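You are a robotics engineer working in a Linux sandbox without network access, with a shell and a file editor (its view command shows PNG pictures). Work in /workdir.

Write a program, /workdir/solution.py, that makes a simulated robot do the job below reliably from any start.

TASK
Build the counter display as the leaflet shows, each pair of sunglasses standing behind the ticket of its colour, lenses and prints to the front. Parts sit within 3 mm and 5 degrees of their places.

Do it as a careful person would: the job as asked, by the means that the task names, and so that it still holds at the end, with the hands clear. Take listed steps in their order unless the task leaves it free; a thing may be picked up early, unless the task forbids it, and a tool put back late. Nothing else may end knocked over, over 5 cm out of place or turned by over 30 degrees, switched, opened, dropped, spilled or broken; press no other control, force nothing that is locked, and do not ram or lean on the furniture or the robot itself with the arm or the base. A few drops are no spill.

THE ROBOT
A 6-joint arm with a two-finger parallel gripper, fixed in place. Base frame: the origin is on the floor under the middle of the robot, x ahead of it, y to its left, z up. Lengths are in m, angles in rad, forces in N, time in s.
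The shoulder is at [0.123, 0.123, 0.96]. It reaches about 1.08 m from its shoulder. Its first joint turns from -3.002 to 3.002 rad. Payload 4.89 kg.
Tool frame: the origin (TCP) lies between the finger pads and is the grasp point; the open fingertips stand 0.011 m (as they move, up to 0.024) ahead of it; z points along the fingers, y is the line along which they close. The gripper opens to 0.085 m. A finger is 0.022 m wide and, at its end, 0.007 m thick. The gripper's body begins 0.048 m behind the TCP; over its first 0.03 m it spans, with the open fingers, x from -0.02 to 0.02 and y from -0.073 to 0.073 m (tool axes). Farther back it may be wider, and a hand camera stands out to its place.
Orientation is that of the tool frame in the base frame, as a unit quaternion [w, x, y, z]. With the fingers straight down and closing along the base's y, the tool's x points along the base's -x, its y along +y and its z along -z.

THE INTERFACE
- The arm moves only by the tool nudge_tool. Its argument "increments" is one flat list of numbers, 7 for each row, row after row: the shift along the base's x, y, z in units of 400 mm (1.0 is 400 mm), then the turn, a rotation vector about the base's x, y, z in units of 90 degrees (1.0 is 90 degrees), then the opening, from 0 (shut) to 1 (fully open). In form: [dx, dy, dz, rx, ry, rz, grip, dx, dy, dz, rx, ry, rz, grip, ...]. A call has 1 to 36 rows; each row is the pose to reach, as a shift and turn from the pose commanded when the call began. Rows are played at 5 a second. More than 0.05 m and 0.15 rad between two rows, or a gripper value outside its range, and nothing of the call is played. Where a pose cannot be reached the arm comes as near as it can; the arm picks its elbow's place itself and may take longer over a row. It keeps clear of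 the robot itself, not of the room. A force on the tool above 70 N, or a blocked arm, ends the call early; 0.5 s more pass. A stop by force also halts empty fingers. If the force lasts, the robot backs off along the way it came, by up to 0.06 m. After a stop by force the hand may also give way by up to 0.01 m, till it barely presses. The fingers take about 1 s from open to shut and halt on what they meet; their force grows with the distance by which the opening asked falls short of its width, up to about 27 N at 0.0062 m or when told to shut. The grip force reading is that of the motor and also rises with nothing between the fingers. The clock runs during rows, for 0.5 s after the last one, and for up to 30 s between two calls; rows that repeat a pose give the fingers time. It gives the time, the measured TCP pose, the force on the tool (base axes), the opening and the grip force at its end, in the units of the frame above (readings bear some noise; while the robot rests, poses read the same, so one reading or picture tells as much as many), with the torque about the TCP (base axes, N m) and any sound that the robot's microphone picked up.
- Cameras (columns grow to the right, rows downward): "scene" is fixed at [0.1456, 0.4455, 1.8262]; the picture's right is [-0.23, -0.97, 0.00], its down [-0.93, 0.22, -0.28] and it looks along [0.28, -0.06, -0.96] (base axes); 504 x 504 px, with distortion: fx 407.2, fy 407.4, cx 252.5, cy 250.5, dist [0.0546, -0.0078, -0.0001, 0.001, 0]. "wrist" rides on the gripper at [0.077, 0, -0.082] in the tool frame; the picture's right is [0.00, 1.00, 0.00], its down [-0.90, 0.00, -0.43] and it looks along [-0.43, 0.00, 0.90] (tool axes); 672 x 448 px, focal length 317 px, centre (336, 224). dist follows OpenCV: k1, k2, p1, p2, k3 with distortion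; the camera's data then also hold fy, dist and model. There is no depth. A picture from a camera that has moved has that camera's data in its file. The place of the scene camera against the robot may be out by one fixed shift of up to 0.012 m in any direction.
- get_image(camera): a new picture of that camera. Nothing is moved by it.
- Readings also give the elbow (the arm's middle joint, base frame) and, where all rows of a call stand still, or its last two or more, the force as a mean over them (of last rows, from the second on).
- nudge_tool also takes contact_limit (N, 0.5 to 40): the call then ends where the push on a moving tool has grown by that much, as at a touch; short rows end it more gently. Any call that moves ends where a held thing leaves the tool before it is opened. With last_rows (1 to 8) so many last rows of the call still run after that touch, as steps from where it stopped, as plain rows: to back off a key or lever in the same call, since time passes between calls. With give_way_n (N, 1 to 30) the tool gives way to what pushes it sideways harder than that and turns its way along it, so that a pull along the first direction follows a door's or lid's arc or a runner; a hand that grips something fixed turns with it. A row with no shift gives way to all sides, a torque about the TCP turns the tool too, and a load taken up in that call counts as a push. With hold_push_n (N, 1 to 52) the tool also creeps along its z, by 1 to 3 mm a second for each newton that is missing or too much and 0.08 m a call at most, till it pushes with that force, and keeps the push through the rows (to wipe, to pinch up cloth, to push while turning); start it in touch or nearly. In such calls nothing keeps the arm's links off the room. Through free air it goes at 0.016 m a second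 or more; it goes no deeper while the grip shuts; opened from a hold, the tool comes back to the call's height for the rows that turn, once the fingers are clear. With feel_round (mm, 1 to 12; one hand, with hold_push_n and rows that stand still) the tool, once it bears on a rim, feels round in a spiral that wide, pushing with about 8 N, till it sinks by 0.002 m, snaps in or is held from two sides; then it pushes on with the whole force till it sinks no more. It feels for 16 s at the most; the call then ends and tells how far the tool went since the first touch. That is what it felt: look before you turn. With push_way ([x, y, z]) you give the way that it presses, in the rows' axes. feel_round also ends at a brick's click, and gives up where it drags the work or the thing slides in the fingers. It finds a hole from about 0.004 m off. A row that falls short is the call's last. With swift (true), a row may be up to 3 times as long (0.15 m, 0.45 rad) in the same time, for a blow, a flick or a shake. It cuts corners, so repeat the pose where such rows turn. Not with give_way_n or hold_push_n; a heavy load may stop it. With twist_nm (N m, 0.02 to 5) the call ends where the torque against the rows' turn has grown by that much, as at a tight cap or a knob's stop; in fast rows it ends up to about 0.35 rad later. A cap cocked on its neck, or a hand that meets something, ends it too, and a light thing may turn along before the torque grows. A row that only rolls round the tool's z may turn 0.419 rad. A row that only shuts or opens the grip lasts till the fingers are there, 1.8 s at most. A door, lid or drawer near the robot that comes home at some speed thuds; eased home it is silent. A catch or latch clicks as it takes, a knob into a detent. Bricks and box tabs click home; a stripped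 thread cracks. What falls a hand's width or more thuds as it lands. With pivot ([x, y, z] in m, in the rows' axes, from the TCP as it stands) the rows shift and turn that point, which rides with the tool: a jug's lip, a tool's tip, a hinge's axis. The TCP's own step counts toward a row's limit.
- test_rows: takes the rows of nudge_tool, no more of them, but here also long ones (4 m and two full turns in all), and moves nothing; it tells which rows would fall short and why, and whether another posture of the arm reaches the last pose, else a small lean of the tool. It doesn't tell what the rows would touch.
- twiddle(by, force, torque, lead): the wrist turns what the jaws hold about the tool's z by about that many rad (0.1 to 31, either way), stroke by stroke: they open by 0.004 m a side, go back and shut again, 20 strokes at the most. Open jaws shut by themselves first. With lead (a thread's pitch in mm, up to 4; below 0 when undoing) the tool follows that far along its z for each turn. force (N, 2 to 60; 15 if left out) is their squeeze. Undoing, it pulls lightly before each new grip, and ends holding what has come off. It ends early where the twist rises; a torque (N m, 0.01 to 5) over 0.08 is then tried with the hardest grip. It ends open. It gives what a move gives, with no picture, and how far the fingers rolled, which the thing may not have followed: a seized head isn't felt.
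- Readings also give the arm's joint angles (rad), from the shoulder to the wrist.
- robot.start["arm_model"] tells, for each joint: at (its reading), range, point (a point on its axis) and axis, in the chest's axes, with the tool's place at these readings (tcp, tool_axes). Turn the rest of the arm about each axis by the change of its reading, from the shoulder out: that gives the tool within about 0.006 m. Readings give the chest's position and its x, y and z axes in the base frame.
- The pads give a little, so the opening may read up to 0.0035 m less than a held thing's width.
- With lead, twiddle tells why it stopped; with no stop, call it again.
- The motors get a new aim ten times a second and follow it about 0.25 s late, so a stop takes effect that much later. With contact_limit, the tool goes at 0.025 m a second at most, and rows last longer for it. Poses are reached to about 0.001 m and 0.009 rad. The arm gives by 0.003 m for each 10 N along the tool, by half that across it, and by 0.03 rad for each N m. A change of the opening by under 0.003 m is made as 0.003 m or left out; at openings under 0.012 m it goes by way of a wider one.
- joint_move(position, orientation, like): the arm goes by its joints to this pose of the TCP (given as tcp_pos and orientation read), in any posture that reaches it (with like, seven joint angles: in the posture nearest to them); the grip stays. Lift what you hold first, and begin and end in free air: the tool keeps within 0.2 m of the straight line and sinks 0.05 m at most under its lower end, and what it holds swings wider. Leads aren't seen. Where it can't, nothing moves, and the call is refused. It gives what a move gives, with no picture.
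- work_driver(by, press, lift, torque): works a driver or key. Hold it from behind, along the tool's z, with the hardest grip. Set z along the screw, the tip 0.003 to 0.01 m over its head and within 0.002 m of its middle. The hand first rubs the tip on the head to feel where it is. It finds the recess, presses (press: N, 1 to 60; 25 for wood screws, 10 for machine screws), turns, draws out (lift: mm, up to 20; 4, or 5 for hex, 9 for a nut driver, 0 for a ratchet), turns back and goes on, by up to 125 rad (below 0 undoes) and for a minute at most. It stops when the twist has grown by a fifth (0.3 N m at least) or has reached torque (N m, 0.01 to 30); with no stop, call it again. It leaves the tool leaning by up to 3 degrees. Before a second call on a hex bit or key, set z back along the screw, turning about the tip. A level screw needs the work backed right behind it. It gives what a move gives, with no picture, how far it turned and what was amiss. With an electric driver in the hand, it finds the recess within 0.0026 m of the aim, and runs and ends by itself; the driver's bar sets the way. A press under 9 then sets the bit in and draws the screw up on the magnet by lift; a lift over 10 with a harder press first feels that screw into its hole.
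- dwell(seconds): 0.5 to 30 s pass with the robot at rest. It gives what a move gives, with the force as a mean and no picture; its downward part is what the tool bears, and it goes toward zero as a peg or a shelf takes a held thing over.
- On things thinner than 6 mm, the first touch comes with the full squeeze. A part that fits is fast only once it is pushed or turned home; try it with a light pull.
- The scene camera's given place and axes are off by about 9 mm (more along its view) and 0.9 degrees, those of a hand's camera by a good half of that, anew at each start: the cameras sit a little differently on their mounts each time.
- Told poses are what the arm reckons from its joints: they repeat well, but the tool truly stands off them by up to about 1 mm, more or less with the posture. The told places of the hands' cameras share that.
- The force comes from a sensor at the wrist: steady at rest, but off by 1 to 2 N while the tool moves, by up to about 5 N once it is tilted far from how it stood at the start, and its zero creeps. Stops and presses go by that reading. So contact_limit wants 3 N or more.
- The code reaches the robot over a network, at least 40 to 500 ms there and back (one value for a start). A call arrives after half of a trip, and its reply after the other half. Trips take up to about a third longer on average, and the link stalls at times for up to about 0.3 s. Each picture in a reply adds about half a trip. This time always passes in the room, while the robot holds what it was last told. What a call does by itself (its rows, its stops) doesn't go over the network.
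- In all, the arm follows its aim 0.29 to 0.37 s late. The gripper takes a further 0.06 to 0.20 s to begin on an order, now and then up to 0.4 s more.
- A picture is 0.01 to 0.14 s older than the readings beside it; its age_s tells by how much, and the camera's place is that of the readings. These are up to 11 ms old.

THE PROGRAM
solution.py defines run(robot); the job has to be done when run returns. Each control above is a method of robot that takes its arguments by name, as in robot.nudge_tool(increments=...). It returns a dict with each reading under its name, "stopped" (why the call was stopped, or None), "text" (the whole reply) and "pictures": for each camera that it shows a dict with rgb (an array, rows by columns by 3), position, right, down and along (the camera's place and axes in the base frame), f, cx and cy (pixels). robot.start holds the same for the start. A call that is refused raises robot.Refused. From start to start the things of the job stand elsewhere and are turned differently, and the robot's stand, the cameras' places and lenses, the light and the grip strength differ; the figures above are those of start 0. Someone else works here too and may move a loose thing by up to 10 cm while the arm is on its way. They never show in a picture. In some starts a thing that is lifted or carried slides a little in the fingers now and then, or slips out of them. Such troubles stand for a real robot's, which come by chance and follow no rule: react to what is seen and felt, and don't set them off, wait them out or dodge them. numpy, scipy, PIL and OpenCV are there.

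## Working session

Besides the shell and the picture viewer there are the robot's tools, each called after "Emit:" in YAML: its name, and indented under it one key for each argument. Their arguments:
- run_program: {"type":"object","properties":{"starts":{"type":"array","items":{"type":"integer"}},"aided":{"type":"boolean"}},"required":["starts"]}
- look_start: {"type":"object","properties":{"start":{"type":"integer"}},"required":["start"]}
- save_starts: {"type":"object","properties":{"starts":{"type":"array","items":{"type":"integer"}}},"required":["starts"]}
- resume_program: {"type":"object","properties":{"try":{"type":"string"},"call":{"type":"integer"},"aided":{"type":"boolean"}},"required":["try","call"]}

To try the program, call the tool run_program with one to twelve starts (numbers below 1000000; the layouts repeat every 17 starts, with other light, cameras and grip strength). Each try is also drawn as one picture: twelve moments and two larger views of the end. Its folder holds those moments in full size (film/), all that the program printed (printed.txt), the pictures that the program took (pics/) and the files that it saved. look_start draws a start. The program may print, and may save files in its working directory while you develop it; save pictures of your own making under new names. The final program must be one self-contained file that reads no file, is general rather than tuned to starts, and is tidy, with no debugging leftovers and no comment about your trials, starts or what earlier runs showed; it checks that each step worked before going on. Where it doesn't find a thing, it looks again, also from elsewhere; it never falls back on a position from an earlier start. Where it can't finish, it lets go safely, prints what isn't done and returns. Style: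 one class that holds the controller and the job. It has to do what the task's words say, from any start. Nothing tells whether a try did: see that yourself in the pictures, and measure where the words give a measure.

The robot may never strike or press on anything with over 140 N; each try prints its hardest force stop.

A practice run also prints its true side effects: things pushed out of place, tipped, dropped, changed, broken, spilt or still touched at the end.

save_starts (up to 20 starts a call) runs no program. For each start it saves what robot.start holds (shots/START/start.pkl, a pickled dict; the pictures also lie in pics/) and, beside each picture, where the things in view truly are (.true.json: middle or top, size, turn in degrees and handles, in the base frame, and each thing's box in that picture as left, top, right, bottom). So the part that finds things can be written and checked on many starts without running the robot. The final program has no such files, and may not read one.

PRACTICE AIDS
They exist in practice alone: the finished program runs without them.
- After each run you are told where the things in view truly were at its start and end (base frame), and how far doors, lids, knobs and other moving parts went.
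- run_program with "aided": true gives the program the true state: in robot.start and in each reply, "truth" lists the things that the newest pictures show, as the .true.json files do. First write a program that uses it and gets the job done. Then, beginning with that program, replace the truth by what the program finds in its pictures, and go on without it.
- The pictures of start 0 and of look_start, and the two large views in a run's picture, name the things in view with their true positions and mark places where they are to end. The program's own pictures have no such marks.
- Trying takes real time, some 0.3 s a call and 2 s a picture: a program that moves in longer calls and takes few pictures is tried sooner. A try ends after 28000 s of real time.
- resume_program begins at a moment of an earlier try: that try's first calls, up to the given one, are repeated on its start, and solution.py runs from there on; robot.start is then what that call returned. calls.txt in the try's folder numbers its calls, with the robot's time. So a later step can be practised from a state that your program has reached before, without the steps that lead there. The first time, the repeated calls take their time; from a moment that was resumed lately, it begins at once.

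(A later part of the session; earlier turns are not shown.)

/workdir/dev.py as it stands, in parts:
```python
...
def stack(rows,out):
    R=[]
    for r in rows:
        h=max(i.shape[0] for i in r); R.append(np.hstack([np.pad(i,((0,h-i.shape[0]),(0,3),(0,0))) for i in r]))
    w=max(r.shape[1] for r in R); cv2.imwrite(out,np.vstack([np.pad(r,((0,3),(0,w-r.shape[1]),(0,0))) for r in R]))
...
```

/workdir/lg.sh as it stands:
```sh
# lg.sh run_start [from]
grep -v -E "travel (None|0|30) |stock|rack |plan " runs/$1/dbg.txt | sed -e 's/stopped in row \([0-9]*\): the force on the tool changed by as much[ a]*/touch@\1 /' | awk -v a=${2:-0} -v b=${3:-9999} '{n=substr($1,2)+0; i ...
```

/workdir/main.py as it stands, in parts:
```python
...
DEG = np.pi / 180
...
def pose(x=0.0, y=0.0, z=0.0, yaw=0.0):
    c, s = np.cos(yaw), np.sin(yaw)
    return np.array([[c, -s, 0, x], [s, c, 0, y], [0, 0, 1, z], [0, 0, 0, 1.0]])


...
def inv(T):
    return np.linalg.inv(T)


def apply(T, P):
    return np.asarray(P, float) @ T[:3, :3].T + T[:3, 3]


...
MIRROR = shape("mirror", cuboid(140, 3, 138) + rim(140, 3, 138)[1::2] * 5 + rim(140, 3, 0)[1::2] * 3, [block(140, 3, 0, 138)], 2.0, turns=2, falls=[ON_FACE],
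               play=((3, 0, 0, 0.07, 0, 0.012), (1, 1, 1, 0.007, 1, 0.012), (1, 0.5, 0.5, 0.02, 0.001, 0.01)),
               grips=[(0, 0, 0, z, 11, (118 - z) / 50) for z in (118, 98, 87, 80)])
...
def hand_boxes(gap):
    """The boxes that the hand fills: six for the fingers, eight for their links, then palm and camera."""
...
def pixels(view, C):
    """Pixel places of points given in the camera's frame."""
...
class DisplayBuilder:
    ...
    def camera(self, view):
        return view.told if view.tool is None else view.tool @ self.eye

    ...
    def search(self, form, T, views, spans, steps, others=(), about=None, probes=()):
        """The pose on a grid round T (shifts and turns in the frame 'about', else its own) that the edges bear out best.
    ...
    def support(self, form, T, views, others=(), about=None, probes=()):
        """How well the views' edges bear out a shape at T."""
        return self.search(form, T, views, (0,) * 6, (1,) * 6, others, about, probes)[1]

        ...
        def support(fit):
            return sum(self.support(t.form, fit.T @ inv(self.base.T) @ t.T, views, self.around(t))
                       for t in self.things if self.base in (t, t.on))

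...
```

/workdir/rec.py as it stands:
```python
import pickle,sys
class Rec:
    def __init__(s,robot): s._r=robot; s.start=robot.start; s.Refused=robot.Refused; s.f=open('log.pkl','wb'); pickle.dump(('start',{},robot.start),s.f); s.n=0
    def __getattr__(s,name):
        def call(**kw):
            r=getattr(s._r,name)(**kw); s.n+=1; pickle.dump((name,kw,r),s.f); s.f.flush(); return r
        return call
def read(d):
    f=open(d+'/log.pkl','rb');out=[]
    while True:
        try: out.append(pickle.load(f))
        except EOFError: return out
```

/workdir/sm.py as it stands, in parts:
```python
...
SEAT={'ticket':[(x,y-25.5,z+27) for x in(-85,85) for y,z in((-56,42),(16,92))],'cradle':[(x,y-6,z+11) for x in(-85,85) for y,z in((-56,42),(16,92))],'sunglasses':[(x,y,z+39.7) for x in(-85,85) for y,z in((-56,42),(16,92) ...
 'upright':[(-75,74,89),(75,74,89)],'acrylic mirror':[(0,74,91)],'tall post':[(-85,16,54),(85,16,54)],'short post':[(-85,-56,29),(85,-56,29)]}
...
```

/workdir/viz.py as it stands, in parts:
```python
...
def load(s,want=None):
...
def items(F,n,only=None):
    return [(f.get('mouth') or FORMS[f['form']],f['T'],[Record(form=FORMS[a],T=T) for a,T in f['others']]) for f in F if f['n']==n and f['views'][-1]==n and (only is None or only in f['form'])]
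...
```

```bash
cd /workdir && grep -E "placed mirror" runs/044_start9[0-6]/dbg.txt | cut -c9-190; cat ch.py; cat viz.py
```

```text
_start90/dbg.txt:#109 placed mirror 470 (0.90 0.68 [-0.86 0.77 0.06] [0.21 -0.10 -0.30]) (0.90 0.68 [-0.86 0.77 0.06] [0.21 -0.10 -0.30])
_start91/dbg.txt:#110 placed mirror 486 (0.74 0.60 [-1.05 0.04 0.10] [0.13 -0.25 -0.19]) (0.74 0.60 [-1.05 0.04 0.10] [0.13 -0.25 -0.19])
_start92/dbg.txt:#108 placed mirror 367 (0.87 0.58 [0.62 0.12 0.04] [0.21 -0.02 0.15]) (0.87 0.58 [0.62 0.12 0.04] [0.21 -0.02 0.15])
_start93/dbg.txt:#215 placed mirror 432 (0.65 0.65 [2.00 1.18 0.24] [0.36 -0.52 0.11]) (0.65 0.65 [2.00 1.18 0.24] [0.36 -0.52 0.11])
_start94/dbg.txt:#108 placed mirror 413 (0.95 0.64 [-0.54 0.42 -0.69] [0.02 -0.07 0.02]) (0.95 0.64 [-0.54 0.42 -0.69] [0.02 -0.07 0.02])
_start95/dbg.txt:#106 placed mirror 422 (0.87 0.64 [1.34 1.70 -0.27] [-0.16 0.12 0.32]) (0.87 0.64 [1.34 1.70 -0.27] [-0.16 0.12 0.32])
_start96/dbg.txt:#110 placed mirror 351 (0.85 0.69 [0.70 -0.96 -0.94] [-0.85 -0.33 0.47]) (0.85 0.69 [0.70 -0.96 -0.94] [-0.85 -0.33 0.47])
_start96/dbg.txt:#453 placed mirror 101 (0.41 0.43 [2.27 -2.70 -0.90] [-0.72 -0.31 0.93]) (0.41 0.43 [2.27 -2.70 -0.90] [-0.72 -0.31 0.93])
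_start96/dbg.txt:#558 placed mirror 100 (0.27 0.40 [2.36 -3.20 -0.90] [-0.69 -0.27 0.65]) (0.27 0.40 [2.36 -3.20 -0.90] [-0.69 -0.27 0.65])
# ch.py run name : when things whose name contains 'name' changed place (base frame)
import sys,rec,numpy as np
from main import pose,apply,inv,DEG
np.set_printoptions(suppress=True,precision=0)
L=rec.read('runs/'+sys.argv[1]);B=None;last={};a0=int(sys.argv[3]) if len(sys.argv)>3 else 0;a1=int(sys.argv[4]) if len(sys.argv)>4 else 9999;seen=[]
for n,(a,k,r) in enumerate(L):
    tr=r.get('truth') or [];tr=tr['things'] if isinstance(tr,dict) else tr
    for t in tr:
        if 'display base' in t['name']: B=pose(t['centre'][0]*1000,t['centre'][1]*1000,740,t['yaw']*DEG);by=t['yaw']
    for t in tr:
        if any(x in t['name'] for x in sys.argv[2].split(',')):
            p=apply(inv(B),np.array(t['centre'])*1000)
            if not any(nm==t['name'] and np.linalg.norm(p-q)<2.5 and abs(ti-t.get('tilt',0))<3 for nm,q,ti in seen):
                seen.append((t['name'],p,t.get('tilt',0)))
                if a0<=n<=a1: print(n,t['name'],p,'yaw %.0f'%((t['yaw']-by+180)%360-180),'tilt',t.get('tilt',0))
import sys,pickle,glob,numpy as np,cv2
import main,rec
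from main import *
from dev import stack
np.set_printoptions(suppress=True,precision=2,linewidth=200)
FORMS={f.name:f for f in vars(main).values() if isinstance(f,Record) and hasattr(f,'P')}
class R: pass
def rundir(s): return s if '/' in str(s) else sorted(glob.glob('runs/*_start%s'%s))[-1]
def load(s,want=None):
    d=rundir(s);L=rec.read(d);r=R();r.start=L[0][2];c=DisplayBuilder(r);V={}
    for n,(name,kw,res) in enumerate(L[1:],1):
        if name=='get_image':
            if want is None or n in want:
                cam=kw['camera'];V[n]=c.make_view(res['pictures'][cam],cam=='wrist');V[n].n=n
        elif 'tcp_pos' in res: c.take_reading(res)
    F=[];f=open(d+'/fits.pkl','rb')
    try:
        while True: F.append(pickle.load(f))
    except EOFError: pass
    c.eye=F[-1]['eye'];c.table=740.
    try: c.cast=pickle.load(open(d+'/state.pkl','rb'))['cast']
    except Exception: pass
    return c,V,F,L
def overlay(c,v,items,s=2,crop=None):
    im=cv2.resize(np.clip(v.rgb[...,::-1]*min(2,215/np.percentile(v.rgb,97)),0,255).astype(np.uint8),None,fx=s,fy=s,interpolation=cv2.INTER_CUBIC);U=[np.zeros((0,2))]
    for k,(m,T,others) in enumerate(items):
        uv=c.visible(v,m,T,others).uv
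        U.append(uv)
        for p in uv: cv2.circle(im,tuple(np.clip(np.round(((p+.5)*s-.5)*16),-99999,99999).astype(int)),12,[(0,0,255),(0,255,0),(255,0,255),(255,255,0)][k%4],-1,cv2.LINE_AA,4)
    U=np.vstack(U)
    if crop is not None and len(U):
        a=(np.maximum(U.min(0)-crop,0)*s).astype(int);b=((U.max(0)+crop)*s).astype(int);im=im[a[1]:b[1],a[0]:b[0]]
    im=np.ascontiguousarray(im[::-1,::-1]);cv2.putText(im,str(v.n),(3,14),0,.5,(0,255,255));return im
def items(F,n,only=None):
    return [(f.get('mouth') or FORMS[f['form']],f['T'],[Record(form=FORMS[a],T=T) for a,T in f['others']]) for f in F if f['n']==n and f['views'][-1]==n and (only is None or only in f['form'])]
if __name__=='__main__':
    # viz.py start scale percol n n n ...   (n:form crops to that form; n: draws nothing)
    s,per=float(sys.argv[2]),int(sys.argv[3]);specs=[a.split(':') for a in sys.argv[4:]]
    c,V,F,L=load(sys.argv[1],{int(a[0]) for a in specs})
    ims=[overlay(c,V[int(a[0])],items(F,int(a[0]),(a[1] or '-') if len(a)>1 else None),s,25 if len(a)>1 else None) for a in specs]
    stack([ims[i:i+per] for i in range(0,len(ims),per)],'v/a.png')
```

```bash
cd /workdir && python3 - <<'EOF'
import rec,numpy as np
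np.set_printoptions(suppress=True,precision=1,linewidth=200)
L=rec.read('runs/044_start93')
for n in list(range(688,704)):
    a,k,r=L[n]
    if a=='get_image': continue
    rows=np.array(k['increments']).reshape(-1,7)
    print(n,len(rows),rows[-1,:3]*400,'tcp',np.array(r['tcp_pos'])*1000,'q',np.round(r['joint angles'] if 'joint angles' in r else r.get('joint_angles'),2).tolist(),'F',r['ft_force'],'gap',r['finger_gap'],r['text'][:150].replace('\n',' ') if n in(695,698,699,701) else '')
print(L[701][2]['text'][:700])
print(L[0][2]['arm_model']['range'])
EOF
ls runs/044_start93/film
```

```text
689 6 [ 0.  0. 20.] tcp [632.1 284.7 822.7] q [0.35, 0.57, 0.0, 1.77, 2.44, 1.84, 1.22] F [2.8, 0.1, -2.0] gap 0.0068 
690 36 [ -80.5 -137.2   30. ] tcp [551.4 146.6 853.1] q [-0.53, 1.13, 0.0, 2.15, 4.75, 0.04, -1.66] F [-1.1, 3.1, -1.3] gap 0.0068 
691 6 [  0.    0.  -71.7] tcp [551.5 146.7 781.3] q [-0.53, 1.32, 0.0, 2.05, 4.78, 0.04, -1.72] F [-0.9, 2.9, -1.1] gap 0.0068 
693 9 [  0.1   0.7 -13.9] tcp [551.1 146.7 775. ] q [-0.53, 1.34, 0.0, 2.04, 4.78, 0.03, -1.73] F [-0.9, 2.8, -0.4] gap 0.0068 
694 3 [0. 0. 0.] tcp [551.1 146.7 775. ] q [-0.53, 1.34, 0.0, 2.04, 4.78, 0.03, -1.73] F [-1.3, 2.6, -0.6] gap 0.0128 
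695 36 [-1.7 -2.6  0. ] tcp [549.9 143.5 777. ] q [-0.54, 1.33, 0.0, 2.11, 4.6, 0.03, -1.57] F [-1.2, 2.1, 7.4] gap 0.0152 time_s: 1476.4 tcp_pos: [0.5499, 0.1435, 0.777] orientation: [0.701, -0.628, 0.333, -0.056] ft_force: [-1.2, 2.1, 7.4] torque: [-0.22, -0.59, -0.31] f
696 36 [-1.7 -2.6  0. ] tcp [546.  139.8 781.6] q [-0.56, 1.3, 0.0, 2.19, 4.4, 0.01, -1.45] F [0.2, 2.5, 30.7] gap 0.0256 
697 36 [-1.7 -2.6  0. ] tcp [543.5 135.1 790.2] q [-0.57, 1.25, 0.0, 2.28, 4.14, -0.01, -1.38] F [7.5, -0.3, 57.2] gap 0.0364 
698 36 [-1.7 -2.6  0. ] tcp [544.2 131.  799.8] q [-0.58, 1.19, 0.0, 2.35, 3.87, -0.04, -1.6] F [2.4, -1.5, 26.4] gap 0.028 time_s: 1496.3 tcp_pos: [0.5442, 0.131, 0.7998] orientation: [0.684, -0.434, 0.539, 0.231] ft_force: [2.4, -1.5, 26.4] torque: [-0.45, -1.54, -0.45] f
699 4 [ 0.   0.  11.5] tcp [544.9 132.5 805. ] q [-0.58, 1.13, 0.0, 2.39, 3.74, -0.03, -1.65] F [-1.5, 2.8, -1.2] gap 0.0132 time_s: 1498.3 tcp_pos: [0.5449, 0.1325, 0.805] orientation: [0.673, -0.421, 0.556, 0.246] ft_force: [-1.5, 2.8, -1.2] mean force: [-1.17, 1.88, 1.92]
700 4 [ 0.  0. 25.] tcp [544.7 132.1 830. ] q [-0.58, 1.06, 0.0, 2.43, 3.72, -0.03, -1.63] F [-1.6, 2.9, -0.8] gap 0.0132 
701 22 [ -8.9  68.1 155.6] tcp [545.  132.6 830.2] q [-0.58, 1.02, 0.0, 2.45, 3.59, -0.03, -1.75] F [-1.3, 2.7, -1.3] gap 0.0852 time_s: 1501.9 tcp_pos: [0.545, 0.1326, 0.8302] orientation: [0.674, -0.422, 0.555, 0.244] ft_force: [-1.3, 2.7, -1.3] torque: [0.11, -0.06, -0.28] fi
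702 4 [ 0.  0. 25.] tcp [544.8 132.5 855.6] q [-0.58, 0.93, 0.0, 2.48, 3.54, -0.03, -1.75] F [-1.7, 2.9, -1.0] gap 0.0852 
703 21 [ -9.   67.7 130.1] tcp [543.7 132.9 856.5] q [-0.58, 0.89, 0.0, 2.5, 3.4, -0.03, -1.87] F [-1.7, 3.2, -1.4] gap 0.0852 
time_s: 1501.9
tcp_pos: [0.545, 0.1326, 0.8302]
orientation: [0.674, -0.422, 0.555, 0.244]
ft_force: [-1.3, 2.7, -1.3]
torque: [0.11, -0.06, -0.28]
finger_gap: 0.0852
gripper_force: 0.0
joint angles: [-0.578, 1.021, 0.0, 2.449, 3.594, -0.03, -1.751]
elbow: [0.3681, -0.1919, 1.1821]
out of reach, approached as far as the arm can: row 1 (row 1: the arm can't take that pose from this posture; short by 0.008 m and 0.122 rad)
joints allow a turn about the tool's z of: [5.236, -1.571]
chest position: [-0.0, -0.0002, 0.96]
chest axes: [[1.0, 0.0, 0.0], [0.0, 1.0, 0.0], [0.0, 0.0, 1.0]]
heard: thud
stops so far: 1, the hardest at 72 N
[[-2.96706, 2.96706], [-1.65806, 1.95477], [0.0, 0.0], [0.03491, 2.86234], [-1.15192, 4.76475], [-2.96706, 2.96706], [-3.05433, 3.05433]]
00_0s.png
01_48s.png
02_114s.png
03_160s.png
04_255s.png
05_353s.png
06_551s.png
07_759s.png
08_940s.png
09_1104s.png
10_1360s.png
11_1519s.png
```

```bash
cd /workdir && sh lg.sh 044_start93 85 215 | grep -v -E "align|   move" | cut -c1-170 | head -50; echo; grep -E "placed sunglasses|=====.*sunglasses|insert|SLID" runs/044_start97/dbg.txt | awk '{n=substr($1,2)+0; if(n>=460) print}' | cut -c1-170
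```

```text
#85 base 0.85 505 [-0.03 0.06 -0.14] -0.07
#85 placed upright 531 (0.79 0.59 [0.16 0.47 0.07] [0.03 0.17 -0.16]) (0.79 0.59 [0.16 0.47 0.07] [0.03 0.17 -0.16])
#85 ===== mirror None [0.00 74.0 22.0]
#87 grasp 13.1 [-8.59 0.00 128.2] 40.0 25.0
#89 pregrasp 0.80 252 [-1.24 0.80 -0.01] [0.25 0.00 -0.10]
#92 gripped 4.00 3.00 [1.10 0.20 0.80] [0.16 0.42 0.44]
#93 anchor 0.87 193 [-0.48 -1.14 0.00] -0.01
#101 base 0.70 242 [-0.28 0.27 0.05] 0.05
#101 carrier upright 0.65 310 [0.06 -0.43 0.27] [0.02 0.09 -0.22]
#101 carrier upright 0.00 0 [-0.08 0.52 0.07] [0.03 0.17 -0.16]
#106 insert (0 0) 150.8 [-1.40 2.40 1.10] [0.25 -0.04 150.8]
#114 base 0.67 242 [0.18 0.11 0.09] -0.03
#114 carrier upright 0.72 306 [-0.27 -0.54 0.27] [0.09 0.22 -0.34]
#114 carrier upright 0.00 0 [-0.08 0.52 0.07] [0.03 0.17 -0.16]
#117 insert (0 0) 150.3 [-0.80 2.90 0.90] [1.31 0.67 150.4]
#124 insert (1.20 0) 150.4 [-1.10 3.00 1.10] [1.75 0.79 150.5]
#131 insert (-1.20 0) 150.5 [-0.70 2.40 0.50] [0.23 -0.23 150.6]
#137 insert (0 1.20) 150.6 [-1.10 3.00 1.40] [0.29 0.07 150.7]
#141 insert (0 -1.20) 150.7 [-0.90 2.90 1.10] [0.40 -1.35 150.8]
#149 base 0.66 241 [0.10 -0.02 0.03] 0.04
#149 carrier upright 0.73 300 [-0.68 -0.17 0.27] [0.22 0.35 -0.26]
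#149 carrier upright 0.00 0 [-0.08 0.52 0.07] [0.03 0.17 -0.16]
#155 insert (0 0) 151.0 [-1.00 2.60 1.30] [0.28 0.30 151.0]
#159 insert (2.40 0) 150.4 [-0.60 2.70 1.30] [3.31 -0.63 150.5]
#165 insert (-2.40 0) 149.8 [-1.00 2.90 0.90] [-1.53 -0.03 149.9]
#169 insert (0 2.40) 150.7 [-0.70 2.70 1.70] [0.90 2.79 150.8]
#173 insert (0 -2.40) 150.2 [-1.10 2.30 1.40] [0.78 -3.25 150.3]
#181 base 0.67 242 [-0.17 0.18 -0.10] 0.06
#181 carrier upright 0.72 300 [-0.67 -0.19 0.27] [0.27 0.41 -0.41]
#181 carrier upright 0.00 0 [-0.08 0.52 0.07] [0.03 0.17 -0.16]
#184 insert (1.50 1.50) 150.4 [-1.00 2.40 1.70] [2.43 1.50 150.5]
#188 insert (-1.50 -1.50) 150.7 [-1.40 3.00 1.70] [-1.39 -1.19 150.7]
#195 insert (1.50 -1.50) 150.4 [-1.20 2.40 0.60] [1.93 -1.38 150.5]
#199 insert (-1.50 1.50) 150.0 [-1.10 2.60 1.40] [-0.60 1.00 150.1]
#203 insert (3.60 0) 151.0 [-0.80 2.70 0.60] [3.97 -1.10 151.0]
#208 push on 24.3 [-4.16 -0.74]
#209 push on 5.52 [-2.66 -0.93]
#210 insert (-3.60 0) 5.22 [-1.10 2.90 0.30] [-2.61 -1.14 5.28]
#215 base 0.71 591 [0.10 -0.58 -0.31] -0.16
#215 placed mirror 432 (0.65 0.65 [2.00 1.18 0.24] [0.36 -0.52 0.11]) (0.65 0.65 [2.00 1.18 0.24] [0.36 -0.52 0.11])
#215 ===== header None [0.00 74.0 162.0]

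#461 insert (0 0) 6.14 [1.40 0.30 0.60] [0.02 -0.41 6.14]
#474 ===== sunglasses blue [-85.0 -56.0 58.0]
#488 held sunglasses  (0.39 0.78 [0.21 -0.08 -0.25] 0.11) (0.51 0.79 [0.64 -0.06 -0.50] 0.22) SLID
#491 insert (0 0.30) 2.27 [1.30 1.00 1.20] [-0.44 0.50 2.27]
#497 placed sunglasses 1122 (0.81 0.51 [-0.21 1.07 0.01] [-0.29 0.05 -1.65]) (0.82 0.51 [-0.17 1.03 0.26] [-0.33 0.27 -1.64])
#497 ===== sunglasses yellow [85.0 -56.0 58.0]
#517 insert (0 0.30) 2.65 [1.60 0.50 0.50] [0.03 0.37 2.65]
#523 placed sunglasses 1163 (0.76 0.50 [0.13 1.18 -0.09] [-0.63 -0.20 -1.65]) (0.80 0.51 [0.04 0.87 0.29] [-0.48 0.06 -1.27])
#523 ===== sunglasses pink [-85.0 16.0 108.0]
#536 held sunglasses  (0.24 0.71 [-0.20 0.20 -0.55] -0.04) (0.27 0.50 [-0.50 0.49 4.96] -2.02) SLID
#544 insert (0 0.30) 1.69 [2.00 1.30 1.40] [-0.10 0.37 1.69]
#550 placed sunglasses 1111 (0.75 0.46 [1.74 2.40 -0.19] [-0.77 0.03 -2.26]) (0.77 0.46 [1.76 2.43 -0.00] [-0.61 0.18 -2.24])
#550 ===== sunglasses pink [-85.0 16.0 108.0]
#560 held sunglasses  (0.37 0.67 [0.27 0.10 -0.46] 0.13) SLID
#568 insert (0 0.30) 2.10 [0.50 1.10 0.90] [0.48 0.04 1.95]
#574 placed sunglasses 1104 (0.78 0.46 [3.38 0.39 0.00] [-0.24 0.02 -0.29]) (0.78 0.46 [3.60 0.45 0.31] [0.27 0.36 -0.16])
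#574 ===== sunglasses pink [-85.0 16.0 108.0]
#590 insert (0 0.30) 2.05 [0.90 1.10 0.80] [0.13 -0.00 2.08]
#596 placed sunglasses 1177 (0.80 0.48 [-0.72 0.59 -0.13] [-1.11 -0.02 -1.28]) (0.81 0.47 [-0.70 0.53 -0.06] [-1.24 0.20 -1.24])
#596 ===== sunglasses green [85.0 16.0 108.0]
#616 insert (0 0.30) 2.74 [1.80 1.60 0.10] [0.19 0.79 2.74]
#622 placed sunglasses 1078 (0.82 0.51 [0.99 0.96 0.05] [-0.60 0.17 0.43]) (0.82 0.52 [1.03 0.93 0.14] [-0.64 0.07 0.44])
#628 placed sunglasses 1727 (0.74 0.50 [-0.33 1.31 0.04] [-0.69 -0.00 -1.66]) (0.73 0.50 [-0.33 1.55 0.04] [-0.16 -0.19 -1.68])
#628 placed sunglasses 1688 (0.73 0.47 [0.19 1.13 -0.35] [-0.84 -0.11 -1.32]) (0.73 0.47 [0.19 1.14 -0.46] [-0.85 -0.02 -1.30])
#628 placed sunglasses 1376 (0.64 0.44 [-0.61 0.28 0.06] [-1.07 -0.09 -1.47]) (0.64 0.44 [-0.64 0.21 0.16] [-0.96 -0.27 -1.62])
#628 placed sunglasses 1185 (0.69 0.46 [0.60 1.06 0.05] [-0.45 0.16 0.07]) (0.68 0.46 [0.51 0.96 0.49] [-0.09 0.29 0.08])
```

```bash
cd /workdir && cat > gs.py <<'EOF'
import sys,glob,numpy as np,rec,re
from sm import SEAT
from main import pose,apply,inv,DEG
np.set_printoptions(suppress=True,precision=1,linewidth=200)
A={k:[] for k in SEAT}
for d in [d for a in sys.argv[1:] for d in sorted(glob.glob('runs/'+a+'*'))]:
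    L=rec.read(d);seen={};B=None
    for a,k,r in L[-14:]:
        tr=r.get('truth') or [];tr=tr['things'] if isinstance(tr,dict) else tr
        for t in tr:
            if 'display base' in t['name']: B=pose(t['centre'][0]*1000,t['centre'][1]*1000,740,t['yaw']*DEG);by=t['yaw']
        for t in tr:
            kind=[k for k in SEAT if k in t['name']]
            if kind and B is not None:
                p=apply(inv(B),np.array(t['centre'])*1000);e=p-np.array(SEAT[kind[0]]);i=np.argmin(np.linalg.norm(e,axis=1))
                seen[(kind[0],i)]=np.r_[e[i],(t['yaw']-by+45)%90-45]
    g=[v for (k,i),v in sorted(seen.items()) if k=='sunglasses' and np.linalg.norm(v[:3])<8]
    print(d[5:],*[v[[0,1,3]] for v in g])
    for (k,i),v in seen.items():
        if np.linalg.norm(v[:3])<8: A[k].append(v)
for k,v in A.items():
    if v: print(k,len(v),np.mean(v,0),np.std(v,0))
print([t for t in tr if 'sunglasses' in t['name']][:1])
EOF
python3 gs.py 044
```

```text
044_start89 [-0.9  2.1 -1. ] [ 0.9  2.3 -2. ] [ 0.4  1.  -1. ]
044_start90 [-1.  2. -2.] [ 1.  2. -2.] [-1.  0. -1.]
044_start91 [ 0.1  0.8 -1. ] [ 1.6  1.  -1. ] [ 0.6  1.6 -2. ]
044_start92 [ 1.3  0.2 -1. ] [ 2.5  0.3 -1. ] [ 1.   1.5 -1. ]
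044_start93 [-1.   1.8 -2. ] [-0.5  2.2 -2. ] [-1.1  1.7 -2. ]
044_start94 [-0.6  1.2 -2. ] [ 1.2  1.6 -1. ] [ 0.8  0.3 -1. ]
044_start95 [0.4 1.6 0. ] [ 0.1  1.5 -1. ] [ 0.3  1.5 -2. ]
044_start96 [ 0.   1.7 -1. ] [-0.1  1.4 -2. ] [ 0.3  1.  -2. ]
044_start97 [-0.2  2.8 -2. ] [-0.5  0.8 -2. ] [-1.   0.9 -2. ]
044_start98 [0.8 1.3 0. ] [ 0.6  0.8 -1. ] [-0.1  2.4  0. ]
ticket 40 [-0.1  0.3  0.  -0.1] [0.6 0.6 0.  0.5]
cradle 40 [-0.   0.3  0.  -0.1] [0.6 0.5 0.  0.5]
sunglasses 30 [ 0.2  1.4  0.3 -1.4] [0.9 0.7 0.  0.7]
tall post 20 [0.3 0.1 0.  0.1] [0.4 0.6 0.  0.2]
short post 20 [ 0.2  0.1  0.  -0.1] [0.5 0.6 0.  0.4]
[{'name': 'blue sunglasses', 'centre': [0.38, 0.598, 0.822], 'size': [0.144, 0.026, 0.047], 'yaw': -48.0, 'tilt': 0, 'foot_top_z': [0.798, 0.845]}]
```

```bash
cd /workdir && python3 - <<'EOF'
import rec,numpy as np,pickle
from viz import *
c,V,F,L=load('runs/044_start93',set())
for f in F:
    if f['form']=='mirror' and f['n']<150:
        tr=L[f['n']][2].get('truth') or [];tr=tr['things'] if isinstance(tr,dict) else tr
        t=[t for t in tr if 'acrylic mirror' in t['name']]
        if t:
            t=t[0];p=apply(inv(f['T']),np.array(t['centre'])*1000)-(0,0,69)
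            print(f['n'],'truth in my frame',p.round(1),'tilt',t.get('tilt'),'mytilt',np.degrees(f['T'][2,:2]).round(1),round(f.get('good',0),2))
EOF
grep -E "held mirror" runs/044_start93/dbg.txt | head -3
```

```text
(no output)
```

```bash
cd /workdir && cat > gy.py <<'EOF'
import sys,glob,re,numpy as np
np.set_printoptions(suppress=True,precision=2,linewidth=200)
def nums(s): return [float(x) for x in re.findall(r'-?\d+\.?\d*',s)]
R=[]
for d in [d for a in sys.argv[1:] for d in sorted(glob.glob('runs/'+a+'*'))]:
    g=None;on=False
    for l in open(d+'/dbg.txt'):
        w=l.split()
        if len(w)<2: continue
        if w[1]=='=====': on=w[2]=='sunglasses';g=None
        if not on: continue
        if w[1]=='grasp': g=nums(l)[2:];ins=None
        if w[1]=='gripped': gap=nums(l)[1]
        if w[1]=='insert': ins=nums(l)[-3:]
        if w[1]=='placed' and w[2]=='sunglasses' and g and ins:
            v=nums(l)[2:10];R.append([g[0],g[3],gap,*ins[:2],*v[2:4],v[7]]);g=None
R=np.array(R)
for s in (-1,1):
  for lo,hi in((0,10),(10,20),(20,30),(30,60)):
    m=(R[:,0]*s>0)&(R[:,1]>=lo)&(R[:,1]<hi)
    if m.any(): print(s,lo,m.sum(),'Gx tilt gap insx insy x y yaw',np.median(R[m],0),R[m].std(0)[2:])
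EOF
python3 gy.py 044; python3 gy.py 039; python3 tl.py 044 2>/dev/null | head -12
```

```text
-1 10 4 Gx tilt gap insx insy x y yaw [-29.    16.    22.     0.09   0.2   -0.16   1.02  -1.46] [0.13 0.31 0.23 0.62 0.16 0.39]
-1 20 23 Gx tilt gap insx insy x y yaw [-31.4   24.    22.     0.1    0.37   0.25   1.07  -1.58] [0.05 0.26 0.3  1.24 0.63 0.47]
-1 30 3 Gx tilt gap insx insy x y yaw [-33.7   32.    22.     0.13   0.     2.31   0.39  -1.28] [0.   0.21 0.07 1.74 0.28 0.47]
1 10 4 Gx tilt gap insx insy x y yaw [29.   16.   25.2   0.15  0.29  0.41  0.93  0.1 ] [0.04 0.24 0.11 0.43 0.56 0.15]
1 20 9 Gx tilt gap insx insy x y yaw [31.3  24.   25.2   0.16  0.6   0.93  0.63  0.17] [0.05 0.25 0.31 0.47 0.26 0.26]
-1 10 6 Gx tilt gap insx insy x y yaw [-29.    16.    22.05   0.14  -0.93  -0.27  -1.65  -1.67] [0.77 0.4  0.41 0.96 1.95 0.5 ]
-1 20 20 Gx tilt gap insx insy x y yaw [-31.4   24.    22.1   -0.02  -0.69  -0.28  -0.91  -1.56] [0.09 0.36 0.35 1.16 1.58 0.66]
1 0 2 Gx tilt gap insx insy x y yaw [24.    0.   25.3   0.37 -0.48  1.54  0.74 -0.07] [0.   0.1  0.42 0.31 0.07 0.15]
1 10 2 Gx tilt gap insx insy x y yaw [29.   16.   25.3   0.2  -0.42  2.5  -0.39 -0.34] [0.   0.24 0.36 2.78 0.26 0.12]
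1 20 7 Gx tilt gap insx insy x y yaw [31.3  24.   25.2  -0.03 -0.63  0.65 -0.07 -0.02] [0.05 0.43 0.34 0.24 0.54 0.47]
044_start89 Lb t0 y2.3 Lf t0 y2.1 Rb t0 ynan Rf t0@501 y1.0
044_start90 Lb t0 y2.0 Lf t0 y2.0 Rb t0 ynan Rf t0 y0.0
044_start91 Lb t0 y1.0 Lf t0@286 y0.8 Rb t0 ynan Rf t0@543 y1.6
044_start92 Lb t0 y0.3 Lf t0 y0.2 Rb t0 ynan Rf t0 y1.5
044_start93 Lb t0 y2.2 Lf t0 y1.8 Rb t0 ynan Rf t0 y1.7
044_start94 Lb t0 y1.6 Lf t0 y1.2 Rb t0 ynan Rf t0 y0.3
044_start95 Lb t0 y1.5 Lf t0 y1.6 Rb t0 ynan Rf t0 y1.5
044_start96 Lb t0@412 y1.4 Lf t0 y1.7 Rb t0 ynan Rf t0 y1.0
044_start97 Lb t0 y0.8 Lf t0@266 y2.8 Rb t0 ynan Rf t0 y0.9
044_start98 Lb t0@297 y0.8 Lf t0 y1.3 Rb t0 ynan Rf t0 y2.4
```

```bash
cd /workdir && python3 - <<'EOF'
import rec,numpy as np,pickle
from viz import *
c,V,F,L=load('runs/044_start93',set())
for n in (87,89,93,95,97,99,101,114,215):
    tr=L[n][2].get('truth') or [];tr=tr['things'] if isinstance(tr,dict) else tr
    print(n,L[n][0],[t for t in tr if 'mirror' in t['name'] and 'stand' not in t['name']])
print([(f['n'],round(f.get('good',0),2)) for f in F if f['form']=='mirror'])
EOF
python3 viz.py runs/044_start93 1 2 89 93 101 114
```

```text
87 get_image []
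89 get_image []
93 get_image []
95 get_image []
97 nudge_tool []
99 get_image []
101 get_image []
114 get_image []
215 get_image []
[(35, np.float64(0.59)), (87, np.float64(0.64)), (89, np.float64(0.8)), (93, np.float64(0.87)), (95, np.float64(0.93)), (99, np.float64(0.61)), (101, np.float64(0.65)), (108, np.float64(0.78)), (110, np.float64(0.8)), (112, np.float64(0.67)), (114, np.float64(0.6)), (119, np.float64(0.78)), (126, np.float64(0.79)), (133, np.float64(0.74)), (139, np.float64(0.75)), (143, np.float64(0.83)), (145, np.float64(0.83)), (147, np.float64(0.68)), (149, np.float64(0.6)), (157, np.float64(0.77)), (161, np.float64(0.8)), (167, np.float64(0.78)), (171, np.float64(0.77)), (175, np.float64(0.8)), (177, np.float64(0.76)), (179, np.float64(0.72)), (181, np.float64(0.64)), (186, np.float64(0.77)), (190, np.float64(0.83)), (197, np.float64(0.82)), (201, np.float64(0.73)), (205, np.float64(0.77)), (215, np.float64(0.65)), (215, np.float64(0.78)), (580, np.float64(0.46)), (580, np.float64(0.55))]
```

View /workdir/v/a.png

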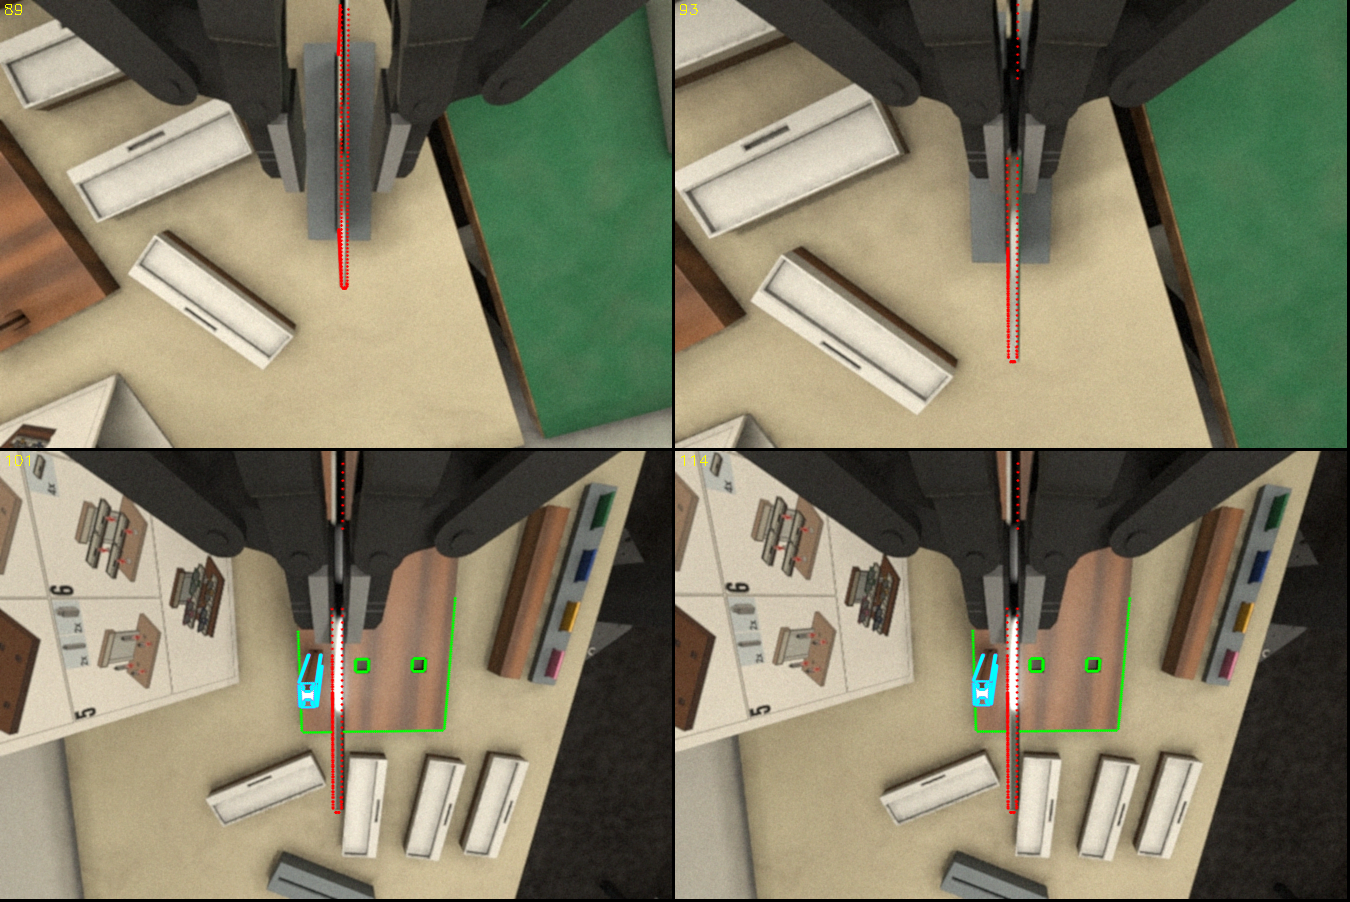

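```bash
cd /workdir && cat > zm.py <<'EOF'
from viz import *
ns=[int(a) for a in sys.argv[2:]]
c,V,F,L=load(sys.argv[1],set(ns));ims=[]
for n in ns:
    v=V[n];f=[f for f in F if f['n']==n and f['form']=='mirror'][0]
    P=np.array([(x,0,z) for x in(-70,70) for z in(0,138)]);C=apply(inv(c.camera(v))@f['T'],P);uv=pixels(v,C)
    k=[i for i in range(4) if C[i,2]>0 and 0<uv[i,1]<448 and P[i,2]>0];p=uv[min(k,key=lambda i:uv[i,1])]
    x0,y0=int(p[0])-14,max(int(p[1])-25,0);s=6
    im=cv2.resize(np.clip(v.rgb[y0:y0+130,x0:x0+28,::-1],0,255).astype(np.uint8),None,fx=s,fy=s,interpolation=cv2.INTER_CUBIC)
    for q in uv:
        y=int((q[1]-y0+.5)*s);cv2.line(im,(0,y),(30,y),(0,0,255))
    cv2.putText(im,str(n),(3,14),0,.5,(0,255,255));ims.append([im])
stack(ims,'v/a.png')
EOF
python3 zm.py runs/044_start93 89 93 95 99 101 108 114 205
```

```text
(no output)
```

View /workdir/v/a.png

```text
read_image /workdir/v/a.png failed: ret.returncode=1, ret.stderr=b'convert: the picture is 171x6264 pixels; each side may be at most 4096\n'
```

```bash
cd /workdir && sed -i 's/ims.append(\[im\])/ims.append(im)/; s/^stack(ims,.*/cv2.imwrite("v\/a.png",np.hstack(ims))/' zm.py && python3 zm.py runs/044_start93 89 93 95 99 101 108 114 205 && echo ok
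```

```text
ok
```

View /workdir/v/a.png

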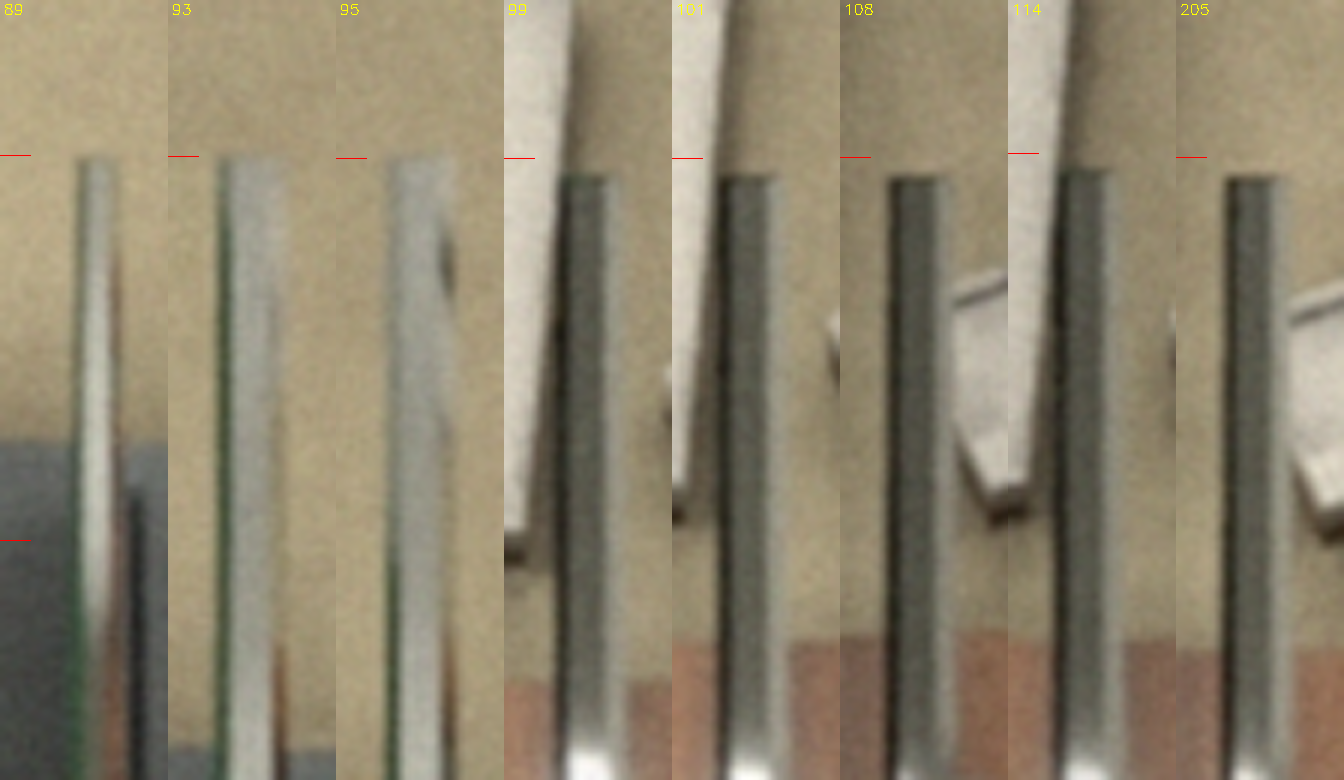

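```bash
cd /workdir && cat > sl.py <<'EOF'
import sys,glob,numpy as np,rec
from scipy.spatial.transform import Rotation
np.set_printoptions(suppress=True,precision=1,linewidth=200)
for d in [d for a in sys.argv[1:] for d in sorted(glob.glob('runs/'+a+'*'))]:
    try: L=rec.read(d)
    except Exception: continue
    T=np.eye(4);prev=None;shut=False;touched=False
    for n,(a,k,r) in enumerate(L):
        if a=='nudge_tool':
            T=np.eye(4);T[:3,:3]=Rotation.from_quat(np.roll(r['orientation'],-1)).as_matrix();T[:3,3]=np.array(r['tcp_pos'])*1000
            shut=k['increments'][-1]==0 and r['finger_gap']>0.001
            if r['stopped']: touched=True
            if not shut: prev=None
        if a=='get_image' and shut:
            tr=r.get('truth') or [];tr=tr['things'] if isinstance(tr,dict) else tr
            if not tr: continue
            P=[(np.linalg.inv(T)@np.r_[np.array(t['centre'])*1000,1])[:3] for t in tr]
            c=[i for i in range(len(tr)) if abs(P[i][1])<5 and np.linalg.norm(P[i])<95 and not any(x in tr[i]['name'] for x in('rack','base','stand'))]
            if prev: c=[i for i in c if tr[i]['name']==prev[0]]
            if not c: continue
            i=min(c,key=lambda i:np.linalg.norm(P[i]));t=tr[i]
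            if prev and not touched and (np.linalg.norm(P[i]-prev[1])>2.6 or abs(t.get('tilt',0)-prev[2])>2) and prev[2]<20:
                g=T[:3,:3].T@(0,0,-1)
                print(d[5:],n,t['name'][-10:],'at',prev[1][::2],'d tool',(P[i]-prev[1])[::2],'gravity',(g*10)[::2],'tilt',prev[2],t.get('tilt',0))
            prev=(t['name'],P[i],t.get('tilt',0));touched=False
EOF
python3 sl.py 044 039 038 037 036 2>&1 | head -60
```

```text
044_start89 497 sunglasses at [20.9 34.3] d tool [2.4 2.4] gravity [-2.7  9.6] tilt 1 3
044_start89 499 sunglasses at [23.3 36.7] d tool [-0.1  0.4] gravity [-1.8  9.8] tilt 3 8
044_start93 341 short post at [ 0.4 22.2] d tool [ 1.  11.4] gravity [-0. 10.] tilt 0 8
044_start93 357 short post at [ 0.4 33.6] d tool [ 0.3 -0.1] gravity [-1.4  9.9] tilt 8 1
044_start94 245 lay cradle at [-0.2 13.3] d tool [0.9 6.4] gravity [-0. 10.] tilt 0 0
044_start94 293 lay cradle at [-38.6  22.5] d tool [1.7 4.6] gravity [1.3 9.9] tilt 0 6
044_start94 295 lay cradle at [-36.9  27.1] d tool [-1.  -0.5] gravity [2.4 9.7] tilt 6 0
044_start94 477 sunglasses at [-17.2  38.6] d tool [-3.   3.2] gravity [4.  9.1] tilt 0 3
044_start95 525 lay cradle at [-7.9 94. ] d tool [  7.6 -18.3] gravity [-4.1  9.1] tilt 0 0
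044_start96 147 tall post at [-21.7  29.9] d tool [-2.9  1.5] gravity [-8.3  5.6] tilt 0 0
044_start96 220 short post at [ 2.6 21.7] d tool [0.4 3.4] gravity [2.7 9.6] tilt 0 0
044_start96 251 lay cradle at [ 0. 14.] d tool [0.3 5.8] gravity [-0. 10.] tilt 0 0
044_start96 404 ink ticket at [-0.4 27.1] d tool [0.6 2.8] gravity [ 0. 10.] tilt 0 0
044_start96 434 een ticket at [-0.2 27. ] d tool [1.2 3.2] gravity [ 0. 10.] tilt 0 0
044_start97 536 sunglasses at [-16.8  38.4] d tool [-4.  3.] gravity [4.1 9.1] tilt 0 2
039_start81 308 lay cradle at [-38.2  29.5] d tool [1.5 3.1] gravity [2.7 9.6] tilt 0 4
039_start81 310 lay cradle at [-36.8  32.6] d tool [-0.4  0.7] gravity [3.4 9.4] tilt 4 0
039_start81 515 low ticket at [-0.3 28. ] d tool [0.2 0.7] gravity [-2.1  9.8] tilt 0 4
039_start81 539 low ticket at [ 0.4 25.4] d tool [-0.4 -1.4] gravity [-0. 10.] tilt 12 0
039_start81 622 sunglasses at [-19.7  35.5] d tool [ 5.7 -0. ] gravity [2.8 9.6] tilt 0 4
039_start81 626 sunglasses at [-13.9  35.7] d tool [-0.6  0.1] gravity [3.4 9.4] tilt 4 0
039_start83 579 sunglasses at [17.6 38.3] d tool [-0.2 -0.6] gravity [-4.1  9.1] tilt 3 0
039_start84 518 sunglasses at [-17.8  38.3] d tool [0.2 0.3] gravity [4.1 9.1] tilt 6 0
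039_start84 592 lay cradle at [22.8 90.2] d tool [  0.8 -19.1] gravity [-0.3 10. ] tilt 0 0
039_start85 450 een ticket at [ 2.5 26.3] d tool [0.1 1.2] gravity [4.8 8.8] tilt 0 12
039_start85 473 een ticket at [-0.4 26.1] d tool [0.6 0.7] gravity [ 0.1 10. ] tilt 12 1
039_start85 550 sunglasses at [20.  35.6] d tool [3.3 1.8] gravity [-2.7  9.6] tilt 0 2
039_start85 552 sunglasses at [23.3 37.4] d tool [-0.2 -0.1] gravity [-2.3  9.7] tilt 2 5
039_start85 586 sunglasses at [-18.3  39.6] d tool [ 0.  -0.3] gravity [4.1 9.1] tilt 3 0
039_start86 294 lay cradle at [-39.8  18.9] d tool [3.  0.2] gravity [-0.1 10. ] tilt 0 1
039_start88 575 sunglasses at [-15.4  38.1] d tool [-2.7  0.2] gravity [4.1 9.1] tilt 0 0
038_start78 297 lay cradle at [ 0.1 13.1] d tool [ 0.1 14.5] gravity [ 0.1 10. ] tilt 0 0
038_start78 388 lay cradle at [39.7 13.4] d tool [ 0.8 16.3] gravity [1.4 9.9] tilt 8 9
038_start80 278 lay cradle at [12.  13.6] d tool [0.1 0.5] gravity [-0.1 10. ] tilt 10 0
036_start75 266 lay cradle at [ 0.3 13.5] d tool [0.3 5.9] gravity [ 0. 10.] tilt 0 0
036_start75 528 lay cradle at [ 7.3 94.3] d tool [ -8.9 -18. ] gravity [4.  9.1] tilt 0 0
036_start76 247 lay cradle at [-0.  14.2] d tool [0.7 5.2] gravity [ 0. 10.] tilt 0 0
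036_start76 294 lay cradle at [-36.7  28.6] d tool [-0.4  2.9] gravity [2.7 9.6] tilt 0 3
036_start76 319 lay cradle at [-38.6  23.1] d tool [0.3 2.9] gravity [1.3 9.9] tilt 0 4
036_start76 321 lay cradle at [-38.3  26. ] d tool [0.6 0.3] gravity [2.1 9.8] tilt 4 0
036_start76 471 sunglasses at [20.3 35.8] d tool [4.7 3.5] gravity [-2.7  9.6] tilt 0 3
```

```bash
cd /workdir && cat > ms.py <<'EOF'
from viz import *
for d in [d for a in sys.argv[1:] for d in sorted(glob.glob('runs/'+a+'*'))]:
    ns=[];on=False
    for l in open(d+'/dbg.txt'):
        w=l.split()
        if len(w)>2 and w[1]=='=====': on=w[2]=='mirror'
        if on and len(w)>1 and w[1]=='anchor': ns.append(int(w[0][1:]))
    if not ns: continue
    c,V,F,L=load(d,set(range(ns[0],ns[0]+32)));out=[]
    for f in F:
        if f['form']=='mirror' and f['n'] in V and f['views'][-1]==f['n'] and V[f['n']].hand[0,0,1]>-14:
            v=V[f['n']];c.eye=f['eye'];v.hand=hand_boxes(6)[:14]
            T,s=c.search(MIRROR,f['T'],[v],(10,0,0,0,0,0),(0.4,1,1,1,1,1),(),None,[(2,0,0,0,0,0)])
            out.append('%.1f(%.2f)'%((inv(f['T'])@T)[0,3],s-c.support(MIRROR,f['T'],[v],(),None,[(2,0,0,0,0,0)])))
    print(d[5:],*out[:9],flush=True)
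EOF
python3 ms.py 044 039 038 036 2>&1 | tail -40
```

```text
044_start89 1.6(0.10) 1.6(0.11) -0.0(-0.01) 0.0(-0.01)
044_start90 0.0(0.00) 0.0(-0.00) -0.0(-0.00) 1.2(0.05)
044_start91 2.8(0.20) 1.6(0.07) 0.0(-0.02) -0.0(-0.02)
044_start92 2.8(0.01) 2.8(0.08) 2.4(0.12) -0.0(-0.02)
044_start93 -0.4(-0.03) -0.4(0.00) -1.2(0.23) -0.8(0.28) -1.2(0.22) -1.2(0.17) -0.8(0.29) -0.8(0.24) -1.2(0.19)
044_start94 2.8(0.33) 2.8(0.37) 1.2(0.27) 1.2(0.18)
044_start95 3.2(0.18) 3.2(0.40) 1.2(0.48) 1.2(0.46)
044_start96 -1.6(0.13) -1.6(0.18) -3.6(0.12) -3.2(0.17)
044_start97 0.0(-0.00) 0.0(0.00) 2.4(0.03) 0.0(-0.00)
044_start98 -1.2(0.09) -0.0(-0.02) -1.2(-0.03) -1.2(-0.02)
039_start81 -1.6(0.12) -1.6(0.04) -1.6(0.15) -2.0(0.14)
039_start82 8.8(0.20) 0.0(0.01) -2.0(0.03) 0.0(-0.02)
039_start83 0.8(0.06) 0.4(0.09) -0.0(0.00) 0.0(-0.00)
039_start85 -1.6(0.13) -1.6(0.16) 0.0(-0.04) -1.2(0.07)
039_start86 -2.4(0.26) 0.0(0.04) 0.0(-0.02) -0.0(-0.02)
039_start87 -0.0(-0.01) 0.0(-0.01) 0.0(-0.02) 0.0(-0.03)
039_start88 0.0(-0.01) -0.4(0.03) 2.8(0.05) 3.6(0.01)
038_start78 -1.2(0.17) -1.2(0.19) 0.0(-0.03) -0.0(-0.04)
038_start79 -1.6(0.11) -1.2(0.00) -1.6(0.26) -1.6(0.26)
038_start80 0.8(0.18) 0.8(0.07) 0.0(-0.02) 0.4(-0.02)
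036_start72 -0.0(-0.03) 0.0(-0.02) 0.0(-0.02) 2.0(-0.01)
036_start73 -0.8(0.02) -0.8(0.04) 6.4(0.02) 9.2(0.04)
036_start74 2.0(0.18) 2.0(0.21) 2.0(0.01) 0.0(0.00)
036_start75 -2.0(0.24) 0.0(0.00) -3.2(0.36) -6.0(0.27)
036_start76 0.0(-0.00) 0.8(0.10) 2.8(0.01) 0.4(0.01)
036_start77 -0.0(-0.04) 1.6(0.07) 0.0(-0.02) -0.0(-0.02)
```

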